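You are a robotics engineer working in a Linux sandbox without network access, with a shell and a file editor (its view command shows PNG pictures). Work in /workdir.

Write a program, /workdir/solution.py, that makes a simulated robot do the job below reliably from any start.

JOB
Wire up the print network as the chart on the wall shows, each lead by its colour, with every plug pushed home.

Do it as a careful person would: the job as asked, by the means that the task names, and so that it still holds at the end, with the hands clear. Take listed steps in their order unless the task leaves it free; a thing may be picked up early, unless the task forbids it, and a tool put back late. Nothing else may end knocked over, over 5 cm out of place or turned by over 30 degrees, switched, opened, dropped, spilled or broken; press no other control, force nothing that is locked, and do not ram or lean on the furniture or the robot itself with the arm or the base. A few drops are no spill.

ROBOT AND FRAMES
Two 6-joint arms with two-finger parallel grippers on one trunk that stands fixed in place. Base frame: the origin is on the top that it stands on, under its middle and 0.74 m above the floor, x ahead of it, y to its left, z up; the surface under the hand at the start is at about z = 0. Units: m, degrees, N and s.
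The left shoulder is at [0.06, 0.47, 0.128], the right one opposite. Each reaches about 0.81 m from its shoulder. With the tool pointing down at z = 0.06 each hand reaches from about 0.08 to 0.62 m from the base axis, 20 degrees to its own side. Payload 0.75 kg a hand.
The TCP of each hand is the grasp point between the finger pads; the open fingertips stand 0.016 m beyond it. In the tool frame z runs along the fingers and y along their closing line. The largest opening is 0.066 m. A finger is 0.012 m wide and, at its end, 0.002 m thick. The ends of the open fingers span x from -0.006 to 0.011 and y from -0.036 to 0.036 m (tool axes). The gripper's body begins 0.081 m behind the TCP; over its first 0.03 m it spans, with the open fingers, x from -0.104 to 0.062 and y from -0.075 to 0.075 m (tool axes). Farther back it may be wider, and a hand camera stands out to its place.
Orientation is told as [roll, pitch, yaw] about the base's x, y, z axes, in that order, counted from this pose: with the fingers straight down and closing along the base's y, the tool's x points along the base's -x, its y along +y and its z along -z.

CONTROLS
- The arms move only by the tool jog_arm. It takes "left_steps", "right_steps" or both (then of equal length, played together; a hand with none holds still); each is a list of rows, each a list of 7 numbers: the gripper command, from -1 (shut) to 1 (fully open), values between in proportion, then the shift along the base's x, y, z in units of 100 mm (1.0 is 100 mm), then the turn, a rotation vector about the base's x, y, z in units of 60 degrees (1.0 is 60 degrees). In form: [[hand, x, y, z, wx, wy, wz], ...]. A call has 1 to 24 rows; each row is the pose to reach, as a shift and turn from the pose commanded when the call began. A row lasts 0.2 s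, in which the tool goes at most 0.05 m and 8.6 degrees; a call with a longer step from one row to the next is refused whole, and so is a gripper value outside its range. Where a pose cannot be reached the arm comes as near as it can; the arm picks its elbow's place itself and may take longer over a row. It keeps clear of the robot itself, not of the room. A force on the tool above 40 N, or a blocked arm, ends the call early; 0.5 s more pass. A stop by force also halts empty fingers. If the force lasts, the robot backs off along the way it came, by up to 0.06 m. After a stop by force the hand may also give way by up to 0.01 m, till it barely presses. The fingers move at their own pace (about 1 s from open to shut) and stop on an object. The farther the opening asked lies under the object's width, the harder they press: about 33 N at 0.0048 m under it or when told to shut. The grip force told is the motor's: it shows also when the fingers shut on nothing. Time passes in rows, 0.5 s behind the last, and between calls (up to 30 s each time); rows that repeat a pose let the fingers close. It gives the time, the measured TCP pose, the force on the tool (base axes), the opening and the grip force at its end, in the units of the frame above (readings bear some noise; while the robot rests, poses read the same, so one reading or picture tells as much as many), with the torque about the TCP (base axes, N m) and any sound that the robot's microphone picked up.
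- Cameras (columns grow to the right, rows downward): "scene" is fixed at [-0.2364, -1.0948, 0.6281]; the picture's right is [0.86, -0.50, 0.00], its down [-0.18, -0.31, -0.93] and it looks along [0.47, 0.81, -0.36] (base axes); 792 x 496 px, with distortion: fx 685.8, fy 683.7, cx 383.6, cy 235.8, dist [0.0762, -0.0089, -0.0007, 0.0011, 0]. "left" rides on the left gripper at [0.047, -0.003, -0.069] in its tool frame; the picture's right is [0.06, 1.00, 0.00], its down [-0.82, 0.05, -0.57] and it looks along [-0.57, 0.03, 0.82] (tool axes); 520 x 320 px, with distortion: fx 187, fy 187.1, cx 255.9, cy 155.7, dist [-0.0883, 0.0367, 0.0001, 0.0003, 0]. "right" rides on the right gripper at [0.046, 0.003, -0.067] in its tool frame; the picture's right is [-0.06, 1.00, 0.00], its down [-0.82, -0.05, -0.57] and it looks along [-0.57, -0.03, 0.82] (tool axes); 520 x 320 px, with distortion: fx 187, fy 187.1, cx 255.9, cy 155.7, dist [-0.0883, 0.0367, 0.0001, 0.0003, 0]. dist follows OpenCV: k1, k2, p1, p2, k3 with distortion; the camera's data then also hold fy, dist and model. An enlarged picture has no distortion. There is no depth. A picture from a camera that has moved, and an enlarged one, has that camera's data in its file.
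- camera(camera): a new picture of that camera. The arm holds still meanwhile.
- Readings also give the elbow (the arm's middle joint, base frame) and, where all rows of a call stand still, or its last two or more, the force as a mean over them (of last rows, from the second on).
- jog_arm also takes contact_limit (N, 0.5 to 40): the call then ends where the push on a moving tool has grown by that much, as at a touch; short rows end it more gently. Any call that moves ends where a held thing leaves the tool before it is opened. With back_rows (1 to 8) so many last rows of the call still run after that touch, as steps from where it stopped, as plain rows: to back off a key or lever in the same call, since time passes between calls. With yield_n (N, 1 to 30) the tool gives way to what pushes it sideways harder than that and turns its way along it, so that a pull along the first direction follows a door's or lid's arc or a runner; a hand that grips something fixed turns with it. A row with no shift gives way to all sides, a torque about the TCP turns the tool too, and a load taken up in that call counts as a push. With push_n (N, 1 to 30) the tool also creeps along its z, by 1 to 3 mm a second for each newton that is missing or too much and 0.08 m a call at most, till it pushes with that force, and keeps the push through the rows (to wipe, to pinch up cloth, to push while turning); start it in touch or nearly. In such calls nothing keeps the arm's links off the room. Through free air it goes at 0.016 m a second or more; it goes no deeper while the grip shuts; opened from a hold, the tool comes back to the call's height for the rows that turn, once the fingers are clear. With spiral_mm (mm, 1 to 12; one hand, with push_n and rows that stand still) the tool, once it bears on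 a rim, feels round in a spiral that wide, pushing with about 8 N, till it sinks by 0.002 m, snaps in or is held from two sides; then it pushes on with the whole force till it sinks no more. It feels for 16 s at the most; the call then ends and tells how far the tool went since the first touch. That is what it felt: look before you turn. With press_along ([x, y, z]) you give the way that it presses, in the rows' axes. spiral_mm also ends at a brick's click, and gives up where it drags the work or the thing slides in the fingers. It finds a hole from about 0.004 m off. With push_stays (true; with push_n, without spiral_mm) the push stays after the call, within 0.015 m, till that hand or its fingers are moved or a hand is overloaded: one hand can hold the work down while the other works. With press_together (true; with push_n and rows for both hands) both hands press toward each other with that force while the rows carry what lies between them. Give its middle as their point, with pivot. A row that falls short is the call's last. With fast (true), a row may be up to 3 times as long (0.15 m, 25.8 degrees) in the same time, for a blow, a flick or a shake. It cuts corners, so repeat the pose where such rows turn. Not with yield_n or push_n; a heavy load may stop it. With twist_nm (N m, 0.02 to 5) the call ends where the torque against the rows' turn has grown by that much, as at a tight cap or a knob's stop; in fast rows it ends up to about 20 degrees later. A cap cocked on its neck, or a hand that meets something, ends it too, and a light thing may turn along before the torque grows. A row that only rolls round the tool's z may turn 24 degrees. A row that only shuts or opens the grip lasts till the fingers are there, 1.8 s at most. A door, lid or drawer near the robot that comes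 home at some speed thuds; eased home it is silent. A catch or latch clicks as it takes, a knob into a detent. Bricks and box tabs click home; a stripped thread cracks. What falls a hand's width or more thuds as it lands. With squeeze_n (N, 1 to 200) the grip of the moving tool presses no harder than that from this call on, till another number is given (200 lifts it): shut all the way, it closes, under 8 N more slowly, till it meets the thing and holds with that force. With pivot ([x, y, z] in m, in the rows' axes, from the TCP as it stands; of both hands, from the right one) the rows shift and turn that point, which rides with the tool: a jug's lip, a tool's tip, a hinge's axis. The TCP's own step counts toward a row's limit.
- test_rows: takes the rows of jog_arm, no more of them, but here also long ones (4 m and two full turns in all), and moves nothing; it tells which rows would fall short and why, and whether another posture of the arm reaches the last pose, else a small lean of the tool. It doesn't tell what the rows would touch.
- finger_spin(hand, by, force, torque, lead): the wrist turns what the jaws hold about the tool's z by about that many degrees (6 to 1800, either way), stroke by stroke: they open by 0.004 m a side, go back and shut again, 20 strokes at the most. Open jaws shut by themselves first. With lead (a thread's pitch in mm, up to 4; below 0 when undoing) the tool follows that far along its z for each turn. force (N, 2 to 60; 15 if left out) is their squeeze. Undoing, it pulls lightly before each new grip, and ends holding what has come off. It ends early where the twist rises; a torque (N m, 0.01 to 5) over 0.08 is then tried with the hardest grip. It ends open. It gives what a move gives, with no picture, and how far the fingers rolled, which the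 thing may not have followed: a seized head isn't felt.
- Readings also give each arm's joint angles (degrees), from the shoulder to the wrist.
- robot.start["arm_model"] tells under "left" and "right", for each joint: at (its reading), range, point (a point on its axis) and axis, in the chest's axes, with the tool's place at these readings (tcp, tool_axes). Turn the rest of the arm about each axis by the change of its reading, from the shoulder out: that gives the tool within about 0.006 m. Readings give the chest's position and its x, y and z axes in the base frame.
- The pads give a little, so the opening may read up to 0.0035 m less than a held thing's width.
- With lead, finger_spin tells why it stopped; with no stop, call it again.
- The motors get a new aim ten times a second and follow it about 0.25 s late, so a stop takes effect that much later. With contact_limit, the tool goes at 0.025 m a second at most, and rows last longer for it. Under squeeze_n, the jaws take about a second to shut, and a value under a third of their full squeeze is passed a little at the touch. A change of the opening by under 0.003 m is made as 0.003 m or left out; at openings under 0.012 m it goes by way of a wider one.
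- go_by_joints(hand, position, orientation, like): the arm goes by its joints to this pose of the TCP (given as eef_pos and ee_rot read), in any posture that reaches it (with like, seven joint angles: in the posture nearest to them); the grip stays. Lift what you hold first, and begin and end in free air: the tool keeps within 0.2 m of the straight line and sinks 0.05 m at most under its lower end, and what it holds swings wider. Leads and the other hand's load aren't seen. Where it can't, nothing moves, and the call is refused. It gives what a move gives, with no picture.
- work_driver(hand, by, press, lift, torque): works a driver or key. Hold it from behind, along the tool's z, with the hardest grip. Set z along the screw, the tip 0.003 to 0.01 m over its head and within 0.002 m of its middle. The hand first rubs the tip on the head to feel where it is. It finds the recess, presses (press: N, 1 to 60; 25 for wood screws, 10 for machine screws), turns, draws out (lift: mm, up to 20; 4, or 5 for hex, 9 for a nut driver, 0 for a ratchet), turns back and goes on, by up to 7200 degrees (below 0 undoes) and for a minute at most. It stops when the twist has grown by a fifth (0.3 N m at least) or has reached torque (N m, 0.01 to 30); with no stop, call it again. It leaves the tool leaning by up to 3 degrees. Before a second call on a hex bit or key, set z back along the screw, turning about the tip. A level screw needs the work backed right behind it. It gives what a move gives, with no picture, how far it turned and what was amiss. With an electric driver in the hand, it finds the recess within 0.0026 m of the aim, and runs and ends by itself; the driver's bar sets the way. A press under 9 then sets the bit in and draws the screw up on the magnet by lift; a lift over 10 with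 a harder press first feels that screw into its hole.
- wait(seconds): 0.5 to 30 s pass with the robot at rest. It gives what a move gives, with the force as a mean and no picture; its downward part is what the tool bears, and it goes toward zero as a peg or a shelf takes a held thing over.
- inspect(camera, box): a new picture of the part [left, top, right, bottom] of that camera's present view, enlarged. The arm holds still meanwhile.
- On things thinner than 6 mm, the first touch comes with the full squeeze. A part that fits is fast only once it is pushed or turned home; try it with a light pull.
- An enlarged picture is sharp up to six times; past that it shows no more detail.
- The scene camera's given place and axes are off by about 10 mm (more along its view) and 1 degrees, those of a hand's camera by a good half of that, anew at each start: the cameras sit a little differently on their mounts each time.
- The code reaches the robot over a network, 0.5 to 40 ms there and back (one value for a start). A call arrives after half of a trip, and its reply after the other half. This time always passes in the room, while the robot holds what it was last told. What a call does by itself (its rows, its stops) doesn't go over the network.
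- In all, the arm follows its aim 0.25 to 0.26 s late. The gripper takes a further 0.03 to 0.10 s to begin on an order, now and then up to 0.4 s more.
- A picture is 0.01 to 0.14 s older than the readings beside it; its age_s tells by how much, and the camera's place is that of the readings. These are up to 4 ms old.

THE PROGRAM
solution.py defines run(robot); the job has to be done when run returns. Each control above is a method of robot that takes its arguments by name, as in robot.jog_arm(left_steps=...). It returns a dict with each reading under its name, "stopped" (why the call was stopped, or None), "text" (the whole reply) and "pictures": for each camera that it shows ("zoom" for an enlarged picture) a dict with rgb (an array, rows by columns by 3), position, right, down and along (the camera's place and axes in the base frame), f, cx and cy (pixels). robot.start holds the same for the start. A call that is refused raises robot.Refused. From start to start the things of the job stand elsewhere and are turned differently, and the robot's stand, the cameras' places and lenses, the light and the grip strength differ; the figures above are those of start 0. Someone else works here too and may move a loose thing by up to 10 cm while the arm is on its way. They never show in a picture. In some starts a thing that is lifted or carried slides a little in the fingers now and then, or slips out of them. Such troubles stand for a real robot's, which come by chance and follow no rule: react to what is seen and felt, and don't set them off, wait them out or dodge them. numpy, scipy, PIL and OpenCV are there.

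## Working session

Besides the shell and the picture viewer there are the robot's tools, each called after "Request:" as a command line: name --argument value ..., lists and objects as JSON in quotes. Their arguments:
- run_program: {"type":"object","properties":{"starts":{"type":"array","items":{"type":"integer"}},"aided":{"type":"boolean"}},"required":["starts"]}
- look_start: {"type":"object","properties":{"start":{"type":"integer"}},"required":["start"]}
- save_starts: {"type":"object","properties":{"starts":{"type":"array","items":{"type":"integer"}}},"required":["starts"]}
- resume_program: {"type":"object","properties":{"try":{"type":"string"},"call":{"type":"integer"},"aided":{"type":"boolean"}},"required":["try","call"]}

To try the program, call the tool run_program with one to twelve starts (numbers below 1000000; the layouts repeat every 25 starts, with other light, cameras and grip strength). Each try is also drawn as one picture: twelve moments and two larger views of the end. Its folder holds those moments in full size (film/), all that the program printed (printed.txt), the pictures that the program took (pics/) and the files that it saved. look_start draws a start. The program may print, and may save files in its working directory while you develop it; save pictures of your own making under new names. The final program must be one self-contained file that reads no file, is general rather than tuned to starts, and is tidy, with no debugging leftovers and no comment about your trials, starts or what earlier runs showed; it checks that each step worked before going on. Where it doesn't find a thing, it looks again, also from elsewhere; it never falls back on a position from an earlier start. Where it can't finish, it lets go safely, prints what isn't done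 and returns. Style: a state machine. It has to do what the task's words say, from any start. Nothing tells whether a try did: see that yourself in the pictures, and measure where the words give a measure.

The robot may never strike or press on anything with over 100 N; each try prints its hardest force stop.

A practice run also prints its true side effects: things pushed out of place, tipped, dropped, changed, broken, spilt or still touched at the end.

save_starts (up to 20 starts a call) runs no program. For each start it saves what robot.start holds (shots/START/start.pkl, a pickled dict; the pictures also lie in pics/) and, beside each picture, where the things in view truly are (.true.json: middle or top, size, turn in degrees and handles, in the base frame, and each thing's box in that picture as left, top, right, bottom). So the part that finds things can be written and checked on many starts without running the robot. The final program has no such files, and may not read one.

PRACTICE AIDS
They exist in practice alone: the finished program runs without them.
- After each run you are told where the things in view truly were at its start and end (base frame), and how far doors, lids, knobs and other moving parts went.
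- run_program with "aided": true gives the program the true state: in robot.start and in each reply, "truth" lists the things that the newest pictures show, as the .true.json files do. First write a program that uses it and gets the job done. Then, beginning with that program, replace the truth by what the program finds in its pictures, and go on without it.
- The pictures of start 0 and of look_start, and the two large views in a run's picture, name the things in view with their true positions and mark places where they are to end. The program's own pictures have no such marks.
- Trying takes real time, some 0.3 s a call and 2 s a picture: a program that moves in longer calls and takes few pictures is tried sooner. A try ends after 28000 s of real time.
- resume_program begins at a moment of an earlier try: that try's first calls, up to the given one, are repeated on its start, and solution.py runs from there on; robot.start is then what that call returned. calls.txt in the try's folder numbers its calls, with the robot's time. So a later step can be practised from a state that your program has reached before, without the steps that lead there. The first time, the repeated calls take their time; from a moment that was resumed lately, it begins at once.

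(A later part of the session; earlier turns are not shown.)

View /workdir/v/a.png

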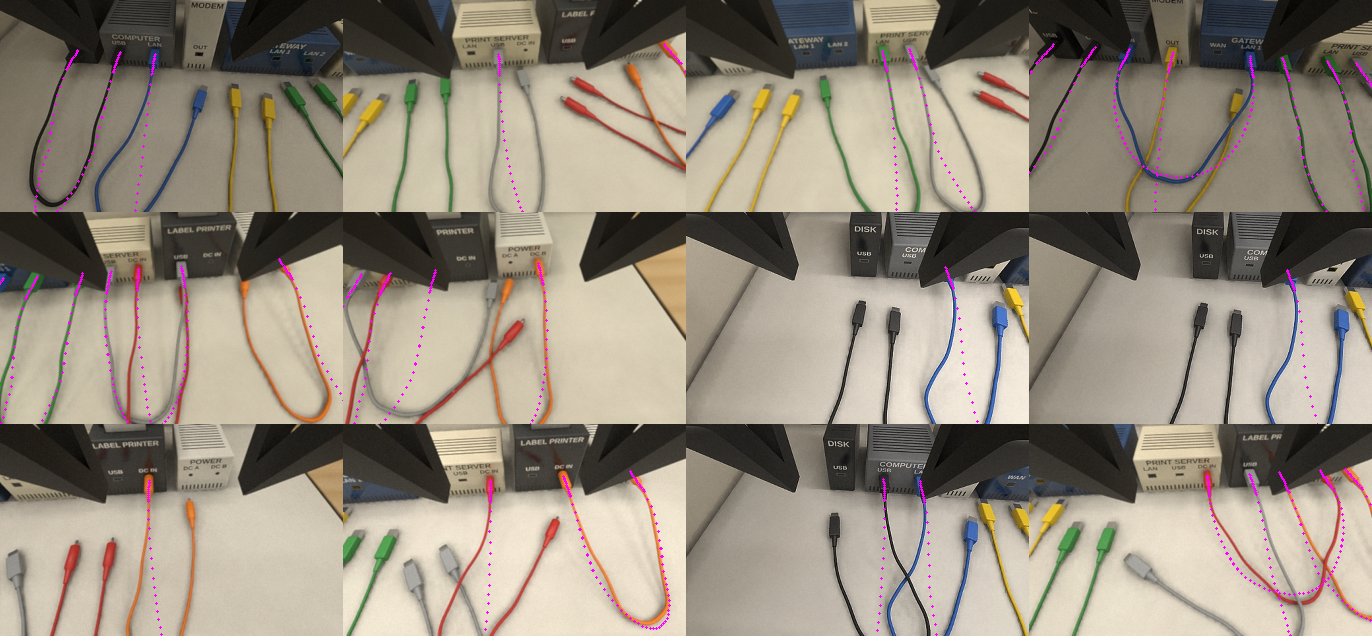

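```bash
cd /workdir && cat cfg.json && wc -l src/* && cat src/70_job.py
```

```text
{}
  166 src/10_geom.py
   47 src/20_font.py
  208 src/30_row.py
   52 src/35_fingers.py
  286 src/40_plugs.py
   37 src/45_chart.py
  391 src/50_arm.py
  624 src/70_job.py
 1811 total


# ---------------------------------------------------------------------------------------------
# The job
# ---------------------------------------------------------------------------------------------

WIDE, NEAR, CLOSE = 320, 260, 220       # widths of the enlarged pictures, in the camera's pixels
OPENING = 26 * MM                       # wide enough for a plug, narrow enough for its neighbours
HOVER = 45 * MM
GRIPS = np.array([4, 4, -1, 8]) * MM    # grasp points behind a plug's middle, for one try after another
AIMS = np.array([0.7, 0.7, 2.7, -1.3]) * MM         # heights above a socket's middle, likewise
PUSHES = ((10, 0, 0), (17, 0, 0), (18, 2, 0), (18, -2, 0), (18, 0, 1.5), (18, 0, -1.5),     # N, pitch, yaw
          (23, 3, 0), (23, -3, 0), (23, 0, 2.5), (23, 0, -2.5), (27, 1.5, 0), (27, -1.5, 0))
MOST_SETBACKS = 9                       # for one socket, or for all that belongs to no socket
SURVEY = [(-0.11, y) for y in (-0.38, -0.16, 0.06, 0.27)]


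def heading(pose):
    return np.arctan2(pose[1, 0], pose[0, 0])


def backed(tool, distance):
    return tool @ frame(origin=(0, 0, -distance))


def home(socket):
    """The pose of a plug that is pushed home."""
    return shifted(socket.pose, [-BODY / 2 - 2 * MM, 0, 0])


def grasp_for(plug, kind, tilt, behind=GRIPS[0]):
    """The tool's pose for taking a plug, on the table or in a socket, down to its underside."""
    height = SHAPES[kind].height / 2
    level = frame(turn([0, 0, heading(plug)]), [*plug[:2, 3], height if plug[2, 3] < 0.03 else plug[2, 3]])
    reach = -(hand_points(0)[:4] @ tilted(tilt).T)[:, 2].min()
    return level @ frame(tilted(tilt), [-behind, 0, reach + 1.2 * MM - height])


def crowding(tool, sockets):
    """From 0 to 1: how much the plugs in these sockets are in the way of the open fingers."""
    distances = [finger_distance(tool, OPENING, apply(home(socket), SPINE - [15 * MM, 0, 0])) for socket in sockets]
    return ramp(min(distances, default=1), 12 * MM, 0)


@dataclass
class Task:
    """One plug on its way into one socket."""
    colour: str
    socket: Socket
    plug: Plug
    arm: Arm
    tilt: float
    direct: bool = True         # if not, it first has to be laid down somewhere handier
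    run_up: float = 0           # how far behind it the fingers come down
    held: np.ndarray = None     # its pose in the tool's frame
    entries: int = 0

    @property
    def kind(self):
        return self.socket.kind

    @property
    def shape(self):
        return SHAPES[self.kind]

    @property
    def gripped(self):
        return self.arm.opening == 0 and -3.5 * MM < self.arm.gap - self.shape.width < 1.5 * MM

    @property
    def shade(self):
        """The name of the colour that the plug shows between the fingers."""
        return self.colour.replace("grey", "shaded grey")

    @property
    def snapped(self):
        return "snap" in self.arm.heard

    @property
    def backward(self):
        """The level direction from the plug, as it was last seen, toward its cord."""
        return -unit(self.plug.pose[:3, 0] * [1, 1, 0])

    @property
    def tip_in_tool(self):
        return apply(self.held, self.shape.tip)

    @property
    def tip(self):
        """Where the plug's tip is, from the middle of the socket's mouth."""
        return apply(self.arm.tool, self.tip_in_tool) - self.socket.pose[:3, 3]

    def tool_at(self, depth, aside=(0, 0), pitch=0, yaw=0):
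        """The tool's pose at which the plug's tip is this deep in its socket."""
        tip = self.socket.pose @ frame(turn([0, pitch * DEG, yaw * DEG]), [depth, *aside])
        return tip @ frame(origin=-self.shape.tip) @ inverse(self.held)

    def check_grip(self):
        if not self.gripped:
            raise Setback("the fingers don't hold the plug")

    def is_well_held(self):
        """Whether the fingers have the middle of the plug's body, so that a push won't turn it in them."""
        fingertips = apply(inverse(self.held), hand_points(0)[:4])
        pitch = np.arcsin((tilted(self.tilt) @ self.held[:3, 0])[2])
        return -7 * MM < fingertips[:, 0].mean() < 10 * MM and fingertips[:, 2].min() < 0 and abs(pitch) < 14 * DEG

    def press(self, force, pitch=0, yaw=0):
        goal = self.tool_at(self.tip[0] + np.sign(force) * MM, self.tip[1:], pitch, yaw)
        self.arm.press(goal, self.tip_in_tool, force)


class Job:
    """The state machine. Each state is a method that returns the next state, or None at the end."""

    def __init__(self, robot):
        self.troubles = Setback, robot.Refused
        self.left, self.right = Arm(robot, "left"), Arm(robot, "right")
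        self.working = None
        self.calibrated = []
        self.wiring = {}                                    # socket: colour
        self.loose = {colour: [] for colour in COLOURS}     # the plugs on the table
        self.proud = {}                                     # socket: a plug that is in it, but not home
        self.seated = set()
        self.checked = set()
        self.setbacks = Counter()
        self.searches = 0
        self.task = None

    def run(self, state):
        while state is not None:
            try:
                state = self.step(state)
            except self.troubles as trouble:
                state = self.after_setback(state, trouble)

    def step(self, state):
        return state()

    def after_setback(self, state, trouble):
        task = self.task
        print(f"{state.__name__}{f' ({task.socket.name})' if task else ''}: {trouble}")
        if state == self.finish:
            return None
        self.setbacks[task and task.socket] += 1
        if self.setbacks[None] > MOST_SETBACKS:
            return self.finish
        if task is None or state == self.release:
            self.task = None
            return self.choose
        lost = task.arm.gap < 2 * MM
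        if lost and state in (self.enter, self.push, self.withdraw):
            self.proud[task.socket] = Plug(home(task.socket), 0)
        if lost or task.held is None or state == self.put_down:
            return self.release
        return self.withdraw if state in (self.enter, self.push) else self.put_down

    # Looking

    def park(self, arm):
        arm.travel(inverse(arm.calibration.row()) @ frame(tilted(0), [0.34, 0.42 * arm.side, 0.21]))

    def use(self, arm):
        if self.working is not arm:
            self.park(self.left if arm is self.right else self.right)
            self.working = arm
        return arm

    def look(self, target, width, held=(), sockets=()):
        """A view from where the working arm is. It shows no plugged-in plug but those in `sockets`."""
        def hulls(among):
            return [hull for socket in among for hull in SHAPES[socket.kind].hulls(home(socket))]

        return self.working.look(target, width, hulls({*self.seated, *self.proud} - {*sockets}),
                                 [*held, *hulls(sockets)])

    def face(self, target, distance, below, tilts, yaws=(0, 20, -20, 40, -40)):
        """Turns a hand's camera on the target. Returns whether an arm could."""
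        arms = [self.left, self.right] if target[1] > -0.06 else [self.right, self.left]
        if abs(target[1] + 0.06) < 0.08:
            arms.sort(key=lambda arm: arm is not self.working)
        for arm in arms:
            pose = arm.viewpoint(target, distance, below, tilts, yaws)
            if pose is not None:
                with suppress(Unreachable):
                    self.use(arm).travel(pose, FULL_GAP)
                    return True
        return False

    def open_sockets(self, colour):
        return [socket for socket in SOCKETS
                if self.wiring[socket] == colour and socket not in self.seated and socket not in self.proud]

    def missing(self):
        """The open sockets of the leads that have a plug whose place is not known."""
        return [socket for colour, plugs in self.loose.items() for socket in self.open_sockets(colour)
                if len(plugs) < len(self.open_sockets(colour)) and self.setbacks[socket] < MOST_SETBACKS]

    def note_plugs(self, view, colour):
        """Brings the list of a colour's loose plugs up to date, and returns the ones in view."""
        sockets = self.open_sockets(colour)
        least = 0.35 if self.searches < 2 else 0.22
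        seen = view.loose_plugs(colour, sockets[0].kind, least)[:len(sockets)] if sockets else []
        kept = [plug for plug in self.loose[colour] if not view.shows_plug(plug.pose)
                and all(separation(plug.pose, other.pose) > 12 * MM for other in seen)]
        self.loose[colour] = sorted(seen + kept, key=lambda plug: -plug.score - 0.25 * (plug in seen))[:len(sockets)]
        return seen

    def look_at_table(self, x, y, distance=0.3, yaws=(0, 20, -20, 40, -40)):
        if self.face(np.array([x, y, 0]), distance, 23, (10, 0, -10, 20), yaws):
            view = self.look(np.array([x + 0.02, y, 0]), WIDE)
            for colour in COLOURS:
                self.note_plugs(view, colour)

    def look_at_held(self):
        expected = self.task.arm.tool @ self.task.held
        return self.look(apply(expected, [5 * MM, 0, 5 * MM]), CLOSE, held=self.task.shape.hulls(expected))

    def find_held(self, pitches, reach):
        """Fits the plug in the hand to a new picture. Returns its pose in the tool's frame, how well
        that matches, and how well the pose known so far matches."""
        task, arm, view = self.task, self.task.arm, self.look_at_held()
        expected = arm.tool @ task.held
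        poses = [expected @ frame(turn([0, pitch * DEG, 0])) for pitch in pitches]
        shifts = grid(np.arange(-reach, reach + 1), [0], np.arange(-reach, reach + 1)) * MM @ expected[:3, :3].T
        lead = task.shade, task.kind
        start, best = view.best_match(*lead, poses, shifts)
        near, score = view.best_match(*lead, poses[:1], shifts[np.abs(shifts).max(axis=1) < 3.5 * MM])
        start, prior = (near, expected) if score > best - 0.08 else (start, start)
        pose = view.refine(*lead, start, prior, spread(np.array([2, 0.4, 1.5]), np.array([0.7, 2.5, 0.7])))
        return inverse(arm.tool) @ pose, view.match(*lead, pose)[0], view.match(*lead, expected)[0]

    def find_in_socket(self, view, socket):
        colour = self.wiring[socket]
        poses = [socket.pose @ frame(turn([0, 0, yaw * DEG])) @ inverse(socket.pose) @ home(socket)
                 for yaw in (0, 6, -6, 12, -12, 19, -19)]
        start, _ = view.best_match(colour, socket.kind, poses, grid(np.arange(-12, 3.1, 0.5), [0], [0]) * MM)
        pose = view.refine(colour, socket.kind, start, start, spread(np.array([2, 0.7, 0.3]), 1))
        return Plug(pose, view.match(colour, socket.kind, pose)[0])

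    # Planning

    def way(self, plug, socket):
        """The arm and the tilt that best take a plug at this pose to a socket, or None."""
        options = []
        for arm in (self.left, self.right):
            for tilt in (30, 35, 25, 40, 20, 45, 15, 50):
                end = grasp_for(home(socket), socket.kind, tilt)
                ease = arm.ease_at(end, OPENING)
                if ease > 0.3:
                    ease = min(ease, 0.3 + arm.ease_at(shifted(end, [-0.05, 0, 0.02]), OPENING))
                if ease > 0.3:
                    ease = min(ease, 0.2 + self.ease_of_pick(arm, plug, socket.kind, tilt))
                if ease > 0.3:
                    options.append((ease - abs(tilt - 30) / 60 + 0.1 * (arm is self.working), arm, tilt))
                if ease >= 1:
                    break
        return max(options, key=lambda option: option[0])[1:] if options else None

    def ease_of_pick(self, arm, plug, kind, tilt):
        grasp = grasp_for(plug, kind, tilt)
        return min(1 - 0.8 * crowding(grasp, self.seated),
                   *(arm.ease_at(pose, OPENING) for pose in (grasp, backed(grasp, HOVER))))

    def cord_from(self, socket, plug=None):
        """About where the cord hangs and lies, as far as it rests on this plug being in this socket."""
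        colour = self.wiring[socket]
        seated = [home(other) for other in self.seated - {socket} if self.wiring[other] == colour]
        loose = [other.pose for other in self.loose[colour] if other is not plug]
        course = cord_course(home(socket), [*seated, *loose, home(socket)][0])
        return np.vstack([apply(home(socket), SPINE)[:, :2], course if seated else course[:len(course) // 2]])

    def handy_spot(self, task, near):
        """A free place on the table, near a point, from which a plug can go to its socket."""
        others = [plug.pose for plugs in self.loose.values() for plug in plugs]
        cords = [self.cord_from(socket) for socket in self.seated]
        spots = [frame(turn([0, 0, yaw * DEG]), [x, near[1] + y, task.shape.height / 2])
                 for x, y, yaw in grid([-0.09, -0.12, -0.15, -0.18], np.arange(-0.15, 0.16, 0.015), [0, 20, -20])]

        def cost(spot):
            taken = sum(ramp(separation(spot, other), 0.035, 0.015) for other in others)
            taken += max((ramp(distance_to_grip(cord, spot), 0.035, 0.012) for cord in cords), default=0)
            taken += ramp(separation(spot, task.plug.pose), 0.025, 0.01) / 3
            return taken + 3 * abs(spot[1, 3] - near[1]) + abs(spot[0, 3] + 0.1) + abs(heading(spot)) / 5

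        return next((spot for spot in sorted(spots, key=cost)
                     if self.ease_of_pick(task.arm, spot, task.kind, task.tilt) > 0.3 and self.way(spot, task.socket)), None)

    def task_for(self, plug, socket):
        colour, way = self.wiring[socket], self.way(plug.pose, socket)
        if way is not None:
            under = any(distance_to_grip(self.cord_from(other), plug.pose) < 0.011
                        for other in self.seated if self.wiring[other] == colour)
            return Task(colour, socket, plug, *way, direct=socket in self.proud or not under)
        picks = [(self.ease_of_pick(arm, plug.pose, socket.kind, tilt) - abs(tilt - 15) / 100, arm, tilt)
                 for arm in (self.left, self.right) for tilt in range(-20, 61, 10)]
        ease, arm, tilt = max(picks, key=lambda pick: pick[0])
        return Task(colour, socket, plug, arm, tilt, direct=False) if ease > -0.3 and socket not in self.proud else None

    def cost(self, plug, socket):
        """Low for what is best done now. A plugged-in lead hangs over what lies before its socket."""
        colour = self.wiring[socket]
        cost = abs(plug.pose[1, 3] - socket.y) - 0.3 * (len(self.open_sockets(colour)) == 1)
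        cost += 0.5 * max(0, self.setbacks[socket] - 2) + 2 * (len(self.loose[colour]) < len(self.open_sockets(colour)))
        cord = self.cord_from(socket, plug)
        for other in (other.pose for plugs in self.loose.values() for other in plugs if other is not plug):
< truncated lines 318-329 >
...     pairs = [(plug, socket) for socket, plug in self.proud.items()] + sorted(pairs, key=lambda pair: self.cost(*pair))
        return [(plug, socket) for plug, socket in pairs if self.setbacks[socket] < MOST_SETBACKS]

    # States

    def choose(self):
        if len(self.calibrated) < 2:
            return self.calibrate
        if not self.wiring:
            return self.read_chart
        for arm in (self.left, self.right):
            if "pop" in arm.heard and self.seated - self.checked:
                return self.check
            arm.heard.clear()
        for plug, socket in self.pairs():
            self.task = self.task_for(plug, socket)
            if self.task is not None:
                return self.approach
        if self.missing() and self.searches < 5:
            return self.search
        return self.check if self.seated - self.checked else self.finish

    def calibrate(self):
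        """Finds where one hand's camera sits, and where the row is as that arm reads it."""
        arm = self.use(self.right if self.calibrated else self.left)
        calibration, tries = arm.calibration, self.setbacks[None]
        base = inverse(calibration.row())
        arm.travel(base @ frame(tilted(-10, 15 * (tries % 3) * arm.side), [0.30 - 0.02 * (tries % 4), 0.22 * arm.side, 0.17]), 0.03)
        tool, share = fit_fingers(arm.picture(arm.tool[:3, 3], NEAR), arm.gap, arm.stated_mount)
        if share < 0.6 - 0.05 * tries:
            raise Setback("the fingers' outline does not match")
        calibration.tool_in_camera, calibration.camera_in_tool = tool, inverse(tool)
        arm.travel(base @ frame(tilted(25), [0.33 - 0.02 * (tries % 2), (0.15 + 0.04 * (tries % 3)) * arm.side, 0.17]), FULL_GAP)
        if not self.look(apply(arm.camera, [0, -0.02, 0.1]), NEAR).landmarks:
            raise Setback("the devices are not in view")
        inner, outer = (0, 0.23) if arm is self.left else (-0.17, -0.43)
        landmarks = []
        for y, distance, tilts, yaws in ((inner, 0.16, (35, 25, 45), (0, 15, 30)), (outer, 0.17, (15, 25), (-15, 0)),
                                         (inner, 0.2, (25, 35, 15), (15, 30, 0))):
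            pose = arm.viewpoint(np.array([0, y, 0.05]), distance, 3, tilts, yaws)
            if pose is not None:
                arm.travel(pose)
                landmarks.append(self.look(np.array([0, y, 0.04]), NEAR).landmarks)
        if sum(count > 300 for count in landmarks) < 2:
            arm.calibration = Calibration(arm.kinematics, arm.stated_mount)
            raise Setback("the fronts do not match")
        self.calibrated.append(arm)
        return self.choose

    def read_chart(self):
        """Each hand reads its half of the chart, counting from its own end."""
        half, tries, colours = len(SOCKETS) // 2, self.setbacks[None], {}
        for arm, y in ((self.right, -0.27), (self.left, 0.15)):
            target = np.array([WALL, y + 0.03 * arm.side * (tries % 3), 0.33 + 0.04 * (0, 1, -1)[tries // 3 % 3]])
            poses = (arm.viewpoint(target, distance, 22, (75, 70, 65, 60, 55), (0, 15)) for distance in (0.41, 0.37, 0.33))
            pose = next((pose for pose in poses if pose is not None), None)
            if pose is None:
                raise Unreachable("no view of the chart")
            self.use(arm).travel(pose, FULL_GAP)
            view = self.look(target, WIDE)
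            colours[arm] = terminal_colours(view.picture, view.camera)
        colours = colours[self.left][:half] + colours[self.right][-half:]
        if not is_wiring(colours):
            raise Setback(f"the chart reads as {colours}")
        self.wiring = dict(zip(SOCKETS, colours))
        return self.survey

    def survey(self):
        for spot in SURVEY[::-1]:
            self.look_at_table(*spot)
        return self.choose

    def search(self):
        """Looks for a missing plug from other places and sides, outward from its socket."""
        socket = self.missing()[0]
        yaws = np.roll((0, 25, -25, 40, -40), -self.searches)
        self.searches += 1
        for x, y in grid([-0.07, -0.16, -0.26], [0, 0.13, -0.13, 0.26, -0.26]):
            if socket in self.missing() and -0.56 < socket.y + y < 0.45:
                self.look_at_table(x, socket.y + y, 0.24, yaws)
        return self.choose

    def grasp_pose(self):
        task = self.task
        return grasp_for(task.plug.pose, task.kind, task.tilt, GRIPS[self.setbacks[task.socket] % len(GRIPS)])

    def run_up(self, view):
        """How far behind the plug the fingers come down so as not to land on a cord."""
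        fingers = grid([-5, 2, 9], [-15, -12, 12, 15], [0, 8, 16]) * MM

        def cost(distance):
            landing = shifted(self.grasp_pose(), self.task.backward * distance)
            return view.clutter(apply(landing, fingers)) + 2 * distance \
                + (self.task.arm.ease_at(backed(landing, HOVER / 2)) < 0.1)

        return min((0, 0.012, 0.024, 0.036), key=cost)

    def approach(self):
        """Brings the open hand over the plug and makes sure, from close by, how it lies."""
        task, arm = self.task, self.use(self.task.arm)
        self.checked.clear()
        hover = backed(self.grasp_pose(), HOVER)
        arm.opening = OPENING
        arm.travel(arm.first_reachable(shifted(hover, [0, 0, 0.04]), hover))
        for _ in range(3):
            arm.move(backed(self.grasp_pose(), HOVER), rest=1)
            was = task.plug.pose
            view = self.look(was[:3, 3], NEAR, sockets={task.socket} & {*self.proud})
            if task.socket in self.proud:
                seen = [plug for plug in [self.find_in_socket(view, task.socket)] if plug.score > 0.3]
            else:
                seen = self.note_plugs(view, task.colour)
            task.plug = min(seen, key=lambda plug: np.linalg.norm(plug.pose[:3, 3] - was[:3, 3]), default=task.plug)
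            change = between(was, task.plug.pose)
            change = max(np.linalg.norm(change[:2]) / (10 * MM), abs(change[5]) / (12 * DEG))
            if not seen or change > 3:
                break
            if change < 1:
                task.run_up = 0 if task.socket in self.proud else self.run_up(view)
                return self.grasp
        self.proud.pop(task.socket, None)
        raise Setback("the plug is not where it was")

    def grasp(self):
        task, arm, goal = self.task, self.task.arm, self.grasp_pose()
        landing = shifted(goal, task.backward * task.run_up)
        arm.move(backed(landing, 18 * MM), stride=0.015, rest=1)
        if task.run_up:
            arm.move(landing, stride=0.012, rest=1)
        for _ in range(3):
            arm.move(goal, stride=0.012, rest=1)
            error = np.linalg.norm(between(arm.tool, goal)[:3] / [3.5 * MM, 3.5 * MM, 1.8 * MM])
            if error < 1:
                break
        if error > 3:
            raise Setback("the fingers don't get down beside the plug")
        arm.grip(0)
        task.check_grip()
        held = inverse(arm.tool) @ task.plug.pose
        axis = unit(held[:3, 0] * [1, 0, 1])
        task.held = frame(np.column_stack([axis, [0, 1, 0], np.cross(axis, [0, 1, 0])]), held[:3, 3] * [1, 0, 1])
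        self.loose[task.colour] = [plug for plug in self.loose[task.colour] if plug is not task.plug]
        return self.push if self.proud.pop(task.socket, None) else self.lift

    def lift(self):
        """Draws the plug back from under cords and plugged-in plugs before it goes up."""
        task, arm = self.task, self.task.arm
        start = arm.tool
        back = task.backward * np.clip(start[0, 3] + 0.09, 0.035, 0.07)
        high = arm.first_reachable(*(shifted(start, back * share + [0, 0, 0.055]) for share in (1, 0.6, 0.3)),
                                   backed(start, HOVER))
        low = shifted(high, [0, 0, start[2, 3] + 0.01 - high[2, 3]])
        arm.move(shifted(start, [0, 0, 0.006]), low, high, stride=0.015)
        task.check_grip()
        if not task.direct:
            return self.put_down
        if self.look_at_held().covered(task.shade, arm.tool @ task.held) > 0.28:
            raise Setback("a cord is caught between the fingers")
        return self.examine

    def examine(self):
        """Measures how the plug sits in the fingers, before its socket and against the bare table."""
        task, arm = self.task, self.task.arm
        before = task.tool_at(-0.08, (0, 0.018))
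        dipped = [moved(before, np.array([0, 0, 0, 0, dip * DEG, 0])) for dip in (22, 29, 36, 14, 7)]
        arm.travel(arm.first_reachable(*dipped, task.tool_at(-0.05, (0, 0.018))))
        task.check_grip()
        held, score, _ = self.find_held((0, -4, 4, -8, 8, -13, 13, -19, 19, -26, 26), 9)
        if score < 0.4:
            raise Setback("the plug does not show between the fingers")
        task.held = held
        if not task.is_well_held() or arm.ease_at(task.tool_at(task.shape.nose_length), OPENING) < 0:
            raise Setback("the plug has slid too far in the fingers")
        return self.align

    def align(self):
        """Brings the tip to the socket along the camera's line of sight, where a picture errs least."""
        task, arm = self.task, self.task.arm
        sight = (task.tool_at(0) @ inverse(arm.calibration.tool_in_camera))[:3, 3] - task.socket.pose[:3, 3]

        def aside(depth):
            return sight[1:] / sight[0] * depth + [0, AIMS[task.entries]]

        arm.travel(task.tool_at(-0.04, aside(-0.04)))
        arm.move(task.tool_at(-14 * MM, aside(-14 * MM)), stride=0.009, rest=1)
        task.check_grip()
        held, score, before = self.find_held((0, -4, 4, -8, 8, -13, 13), 6)
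        if score > max(0.7, before + 0.2) and not task.entries:
            task.held = held
        for _ in range(8):
            depth = task.tip[0]
            if depth > -1.5 * MM or (depth > -3.5 * MM and np.linalg.norm(task.tip[1:] - aside(-MM)) < 0.8 * MM):
                break
            depth = min(0.55 * depth, -2 * MM)
            arm.edge_forward(task.tool_at(depth, aside(depth)), task.tip_in_tool)
        return self.enter

    def enter(self):
        task, arm = self.task, self.task.arm
        arm.heard.discard("snap")
        sank = arm.feel_for_hole(4 if task.entries else 3)
        task.check_grip()
        entered = (sank or task.tip[0] > 3 * MM) and np.linalg.norm(task.tip[1:]) < 6 * MM
        return self.push if entered or task.snapped else self.withdraw

    def push(self):
        """Pushes harder and harder, rocking the plug so that it can't jam, until it snaps home."""
        task, arm = self.task, self.task.arm
        start = task.tip
        for push in PUSHES:
            slid = np.abs(task.tip - start) > np.array([11, 4.5, 4.5]) * MM
            if task.snapped or slid.any() or not task.gripped:
                break
            task.press(*push)
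        arm.relax()
        if not task.snapped:
            return self.withdraw
        self.seated.add(task.socket)
        return self.release

    def withdraw(self):
        """Pulls the plug out for another try. One that sticks is let go, to be gripped anew."""
        task, arm = self.task, self.task.arm
        free = max(3 * MM, task.tip[0] - 4 * MM)
        for force in (-9, -16, -24):
            task.press(force)
            if task.tip[0] < free:
                break
        else:
            arm.relax()
            self.proud[task.socket] = Plug(home(task.socket), 0)
            self.setbacks[task.socket] += 1
            return self.release
        arm.move(task.tool_at(-0.04, (0, 0.01)), stride=0.012)
        task.check_grip()
        task.entries += 1
        if task.entries < len(AIMS):
            return self.examine
        self.setbacks[task.socket] += 1
        return self.put_down

    def put_down(self):
        task, arm = self.task, self.task.arm
        spot = self.handy_spot(task, arm.tool[:3, 3])
        if spot is None:
            raise Setback("no place to lay the plug down")
        level = spot @ inverse(task.held)
        lowest = apply(level, hand_points(0)[:4])[:, 2].min()
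        goals = shifted(level, [0, 0, max(2 * MM, 4 * MM - lowest)]), shifted(grasp_for(spot, task.kind, task.tilt), [0, 0, 2 * MM])
        goal = backed(arm.first_reachable(*(backed(goal, HOVER) for goal in goals)), -HOVER)
        arm.travel(backed(goal, HOVER))
        arm.move(goal, stride=0.012, rest=1)
        task.plug = Plug(spot, 0)
        self.setbacks[task.socket] += not task.direct
        return self.release

    def release(self):
        """Lets go and backs away, then looks how the plugs lie that this may have moved."""
        task, arm = self.task, self.task.arm
        places = [task.socket.y, *(plug.pose[1, 3] for plug in self.loose[task.colour])]
        if task.socket not in self.seated:
            places = [arm.tool[1, 3], task.plug.pose[1, 3]]
        arm.grip(OPENING)
        clear = backed(arm.tool, 0.035)
        arm.move(clear, arm.first_reachable(shifted(clear, [-0.02, 0, 0.04]), shifted(clear, [0, 0, 0.03]), clear), stride=0.015)
        self.task = None
        if self.open_sockets(task.colour):
            self.look_at_table(-0.11, np.mean(places))
        return self.choose

    def check(self):
        """Looks from above whether the plugs of a few neighbouring sockets are home."""
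        waiting = sorted(self.seated - self.checked, key=lambda socket: -socket.y)
        sockets = [socket for socket in waiting if waiting[0].y - socket.y < 0.14]
        target = np.array([-0.02, (sockets[0].y + sockets[-1].y) / 2, SOCKET_HEIGHT * MM])
        sightings = {socket: [] for socket in sockets}
        for distance, tilts in ((0.2, (0, 10, -10, 20)), (0.17, (15, 25, 5))):
            if self.face(target, distance, 16, tilts):
                view = self.look(target, NEAR, sockets=sockets)
                for socket in sockets:
                    plug = self.find_in_socket(view, socket)
                    sightings[socket].append(plug)
                    if plug.score > 0.3 and apply(plug.pose, [BODY / 2, 0, 0])[0] > -5 * MM:
                        self.checked.add(socket)
            if self.checked.issuperset(sockets):
                break
        for socket in set(sockets) - self.checked:
            self.seated.remove(socket)
            self.setbacks[socket] += 2
            plug = max(sightings[socket], key=lambda plug: plug.score, default=None)
            if plug and plug.score > 0.3:
                self.proud[socket] = plug
        return self.choose

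    def finish(self):
        for socket in SOCKETS:
            if socket not in self.checked:
                print(f"Not done: no {self.wiring.get(socket, 'known')} plug is home in {socket.name}.")
        for arm in (self.left, self.right):
            if arm.opening < OPENING:
                arm.grip(OPENING)
            self.park(arm)


def run(robot):
    job = Job(robot)
    job.run(job.choose)
```

Request:
run_program --starts '[0,11,12,14]'

```text
start 0: the program ran to its end; ended at 725 s after 435 calls; force stops 0; side effects: none; picture: runs/032_start0/film.png
truly, at the start (base frame, m): black usb lead middle [0.216, 0.343, 0.003]; black usb plug middle [0.313, 0.411, 0.006], turned -69.0 degrees; black usb plug middle [0.333, 0.36, 0.006], turned -69.0 degrees; blue network lead middle [0.147, 0.187, 0.003]; blue network plug middle [0.263, 0.214, 0.007], turned -90.0 degrees; blue network plug middle [0.263, 0.16, 0.007], turned -90.0 degrees; yellow network lead middle [0.258, 0.095, 0.003]; yellow network plug middle [0.367, 0.146, 0.007], turned -78.0 degrees; yellow network plug middle [0.378, 0.093, 0.007], turned -78.0 degrees; green network lead middle [0.255, -0.026, 0.004]; green network plug middle [0.363, 0.011, 0.007], turned -87.0 degrees; green network plug middle [0.374, -0.015, 0.007], turned -72.0 degrees; grey usb lead middle [0.262, -0.089, 0.003]; grey usb plug middle [0.379, -0.101, 0.006], turned -106.0 degrees; grey usb plug middle [0.362, -0.152, 0.006], turned -109.0 degrees; red power lead middle [0.203, -0.208, 0.003]
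truly, at the end (base frame, m): black usb lead middle [0.287, 0.346, 0.026]; black usb plug middle [0.399, 0.384, 0.047], turned -90.0 degrees; black usb plug middle [0.399, 0.311, 0.046], turned -90.0 degrees; blue network lead middle [0.297, 0.151, 0.027]; blue network plug middle [0.401, 0.251, 0.046], turned -90.0 degrees; blue network plug middle [0.401, 0.048, 0.045], turned -91.0 degrees; yellow network lead middle [0.288, 0.129, 0.021]; yellow network plug middle [0.401, 0.176, 0.046], turned -90.0 degrees; yellow network plug middle [0.401, 0.101, 0.046], turned -90.0 degrees; green network lead middle [0.287, -0.045, 0.023]; green network plug middle [0.401, -0.007, 0.046], turned -90.0 degrees; green network plug middle [0.401, -0.08, 0.046], turned -90.0 degrees; grey usb lead middle [0.289, -0.186, 0.024]; grey usb plug middle [0.399, -0.126, 0.046], turned -90.0 degrees; grey usb plug middle [0.399, -0.244, 0.046], turned -91.0 degrees; red power lead middle [0.296, -0.273, 0.024]

start 11: the program ran to its end; ended at 594 s after 383 calls; force stops 0; side effects: none; picture: runs/032_start11/film.png
truly, at the start (base frame, m): black usb lead middle [0.256, 0.324, 0.003]; black usb plug middle [0.368, 0.361, 0.006], turned -85.0 degrees; black usb plug middle [0.373, 0.308, 0.006], turned -85.0 degrees; blue network lead middle [0.324, 0.189, 0.003]; blue network plug middle [0.427, 0.25, 0.007], turned -72.0 degrees; blue network plug middle [0.444, 0.2, 0.007], turned -71.0 degrees; yellow network lead middle [0.262, 0.111, 0.003]; yellow network plug middle [0.379, 0.141, 0.007], turned -88.0 degrees; yellow network plug middle [0.38, 0.087, 0.007], turned -89.0 degrees; green network lead middle [0.273, 0.008, 0.003]; green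 network plug middle [0.397, 0.022, 0.007], turned -94.0 degrees; green network plug middle [0.382, -0.031, 0.007], turned -97.0 degrees; grey usb lead middle [0.211, -0.066, 0.003]; grey usb plug middle [0.322, -0.085, 0.006], turned -113.0 degrees; grey usb plug middle [0.312, -0.133, 0.006], turned -118.0 degrees; red power lead middle [0.256, -0.202, 0.003]
truly, at the end (base frame, m): black usb lead middle [0.337, 0.345, 0.026]; black usb plug middle [0.449, 0.384, 0.047], turned -90.0 degrees; black usb plug middle [0.449, 0.311, 0.047], turned -90.0 degrees; blue network lead middle [0.348, 0.15, 0.027]; blue network plug middle [0.451, 0.251, 0.046], turned -90.0 degrees; blue network plug middle [0.451, 0.047, 0.046], turned -90.0 degrees; yellow network lead middle [0.338, 0.128, 0.021]; yellow network plug middle [0.45, 0.176, 0.045], turned -90.0 degrees; yellow network plug middle [0.451, 0.101, 0.046], turned -90.0 degrees; green network lead middle [0.337, -0.046, 0.023]; green network plug middle [0.451, -0.007, 0.045], turned -90.0 degrees; green network plug middle [0.451, -0.08, 0.046], turned -90.0 degrees; grey usb lead middle [0.339, -0.187, 0.025]; grey usb plug middle [0.448, -0.127, 0.046], turned -89.0 degrees; grey usb plug middle [0.449, -0.244, 0.047], turned -90.0 degrees; red power lead middle [0.347, -0.268, 0.024]

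start 12: the program ran to its end; ended at 758 s after 496 calls; force stops 7, the hardest at 47 N; side effects: none; picture: runs/032_start12/film.png
truly, at the start (base frame, m): black usb lead middle [0.252, 0.425, 0.003]; black usb plug middle [0.369, 0.44, 0.006], turned -96.0 degrees; black usb plug middle [0.363, 0.386, 0.006], turned -96.0 degrees; blue network lead middle [0.249, 0.312, 0.003]; blue network plug middle [0.369, 0.322, 0.007], turned -98.0 degrees; blue network plug middle [0.361, 0.268, 0.007], turned -98.0 degrees; yellow network lead middle [0.192, 0.182, 0.003]; yellow network plug middle [0.311, 0.175, 0.007], turned -105.0 degrees; yellow network plug middle [0.301, 0.143, 0.007], turned -96.0 degrees; green network lead middle [0.257, 0.093, 0.003]; green network plug middle [0.371, 0.062, 0.007], turned -121.0 degrees; green network plug middle [0.348, 0.013, 0.007], turned -118.0 degrees; grey usb lead middle [0.259, -0.072, 0.004]; grey usb plug middle [0.382, -0.052, 0.006], turned -92.0 degrees; grey usb plug middle [0.366, -0.098, 0.006], turned -89.0 degrees; red power lead middle [0.222, -0.137, 0.004]
truly, at the end (base frame, m): black usb lead middle [0.286, 0.399, 0.025]; black usb plug middle [0.399, 0.434, 0.046], turned -90.0 degrees; black usb plug middle [0.398, 0.361, 0.047], turned -90.0 degrees; blue network lead middle [0.297, 0.198, 0.027]; blue network plug middle [0.401, 0.301, 0.045], turned -90.0 degrees; blue network plug middle [0.401, 0.097, 0.046], turned -90.0 degrees; yellow network lead middle [0.287, 0.189, 0.022]; yellow network plug middle [0.401, 0.226, 0.045], turned -90.0 degrees; yellow network plug middle [0.401, 0.151, 0.045], turned -90.0 degrees; green network lead middle [0.287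, 0.005, 0.023]; green network plug middle [0.401, 0.043, 0.046], turned -90.0 degrees; green network plug middle [0.401, -0.03, 0.045], turned -90.0 degrees; grey usb lead middle [0.291, -0.146, 0.026]; grey usb plug middle [0.399, -0.076, 0.045], turned -90.0 degrees; grey usb plug middle [0.399, -0.194, 0.046], turned -90.0 degrees; red power lead middle [0.293, -0.222, 0.025]
grasp (LABEL PRINTER USB): stopped in row 3 (right hand): the force on the tool passed its limit at 40 N (the readings are from after the stop); the commanded pose is now the measured one
grasp (LABEL PRINTER USB): stopped in row 3 (right hand): the force on the tool passed its limit at 40 N (the readings are from after the stop); the commanded pose is now the measured one
grasp (LABEL PRINTER USB): stopped in row 3 (right hand): the force on the tool passed its limit at 40 N (the readings are from after the stop); the commanded pose is now the measured one
grasp (LABEL PRINTER USB): stopped in row 3 (right hand): the force on the tool passed its limit at 40 N (the readings are from after the stop); the commanded pose is now the measured one
grasp (LABEL PRINTER USB): stopped in row 3 (right hand): the force on the tool passed its limit at 40 N (the readings are from after the stop); the commanded pose is now the measured one
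approach (LABEL PRINTER USB): the plug is not where it was
grasp (LABEL PRINTER USB): stopped in row 3 (right hand): the force on the tool passed its limit at 47 N (the readings are from after the stop); the commanded pose is now the measured one
grasp (PRINT SERVER USB): stopped in row 4 (right hand): the force on the tool passed its limit at 40 N (the readings are from after the stop); the commanded pose is now the measured one

start 14: the program ran to its end; ended at 582 s after 387 calls; force stops 0; side effects: none; picture: runs/032_start14/film.png
truly, at the start (base frame, m): black usb lead middle [0.294, 0.304, 0.003]; black usb plug middle [0.388, 0.375, 0.006], turned -66.0 degrees; black usb plug middle [0.41, 0.326, 0.006], turned -66.0 degrees; blue network lead middle [0.231, 0.211, 0.003]; blue network plug middle [0.348, 0.239, 0.007], turned -90.0 degrees; blue network plug middle [0.348, 0.185, 0.007], turned -90.0 degrees; yellow network lead middle [0.289, 0.114, 0.003]; yellow network plug middle [0.404, 0.15, 0.007], turned -86.0 degrees; yellow network plug middle [0.408, 0.096, 0.007], turned -86.0 degrees; green network lead middle [0.227, 0.023, 0.004]; green network plug middle [0.349, 0.036, 0.007], turned -96.0 degrees; green network plug middle [0.336, -0.018, 0.007], turned -92.0 degrees; grey usb lead middle [0.252, -0.05, 0.004]; grey usb plug middle [0.363, -0.074, 0.006], turned -115.0 degrees; grey usb plug middle [0.35, -0.121, 0.006], turned -116.0 degrees; red power lead middle [0.317, -0.215, 0.003]
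truly, at the end (base frame, m): black usb lead middle [0.337, 0.347, 0.025]; black usb plug middle [0.449, 0.384, 0.046], turned -90.0 degrees; black usb plug middle [0.448, 0.311, 0.047], turned -90.0 degrees; blue network lead middle [0.348, 0.15, 0.027]; blue network plug middle [0.451, 0.251, 0.046], turned -90.0 degrees; blue network plug middle [0.452, 0.047, 0.046], turned -90.0 degrees; yellow network lead middle [0.338, 0.13, 0.021]; yellow network plug middle [0.451, 0.176, 0.046], turned -90.0 degrees; yellow network plug middle [0.451, 0.101, 0.045], turned -89.0 degrees; green network lead middle [0.345, -0.075, 0.024]; green network plug middle [0.451, -0.007, 0.045], turned -90.0 degrees; green network plug middle [0.451, -0.08, 0.046], turned -90.0 degrees; grey usb lead middle [0.34, -0.174, 0.024]; grey usb plug middle [0.449, -0.127, 0.047], turned -88.0 degrees; grey usb plug middle [0.449, -0.244, 0.046], turned -90.0 degrees; red power lead middle [0.346, -0.269, 0.023]
```

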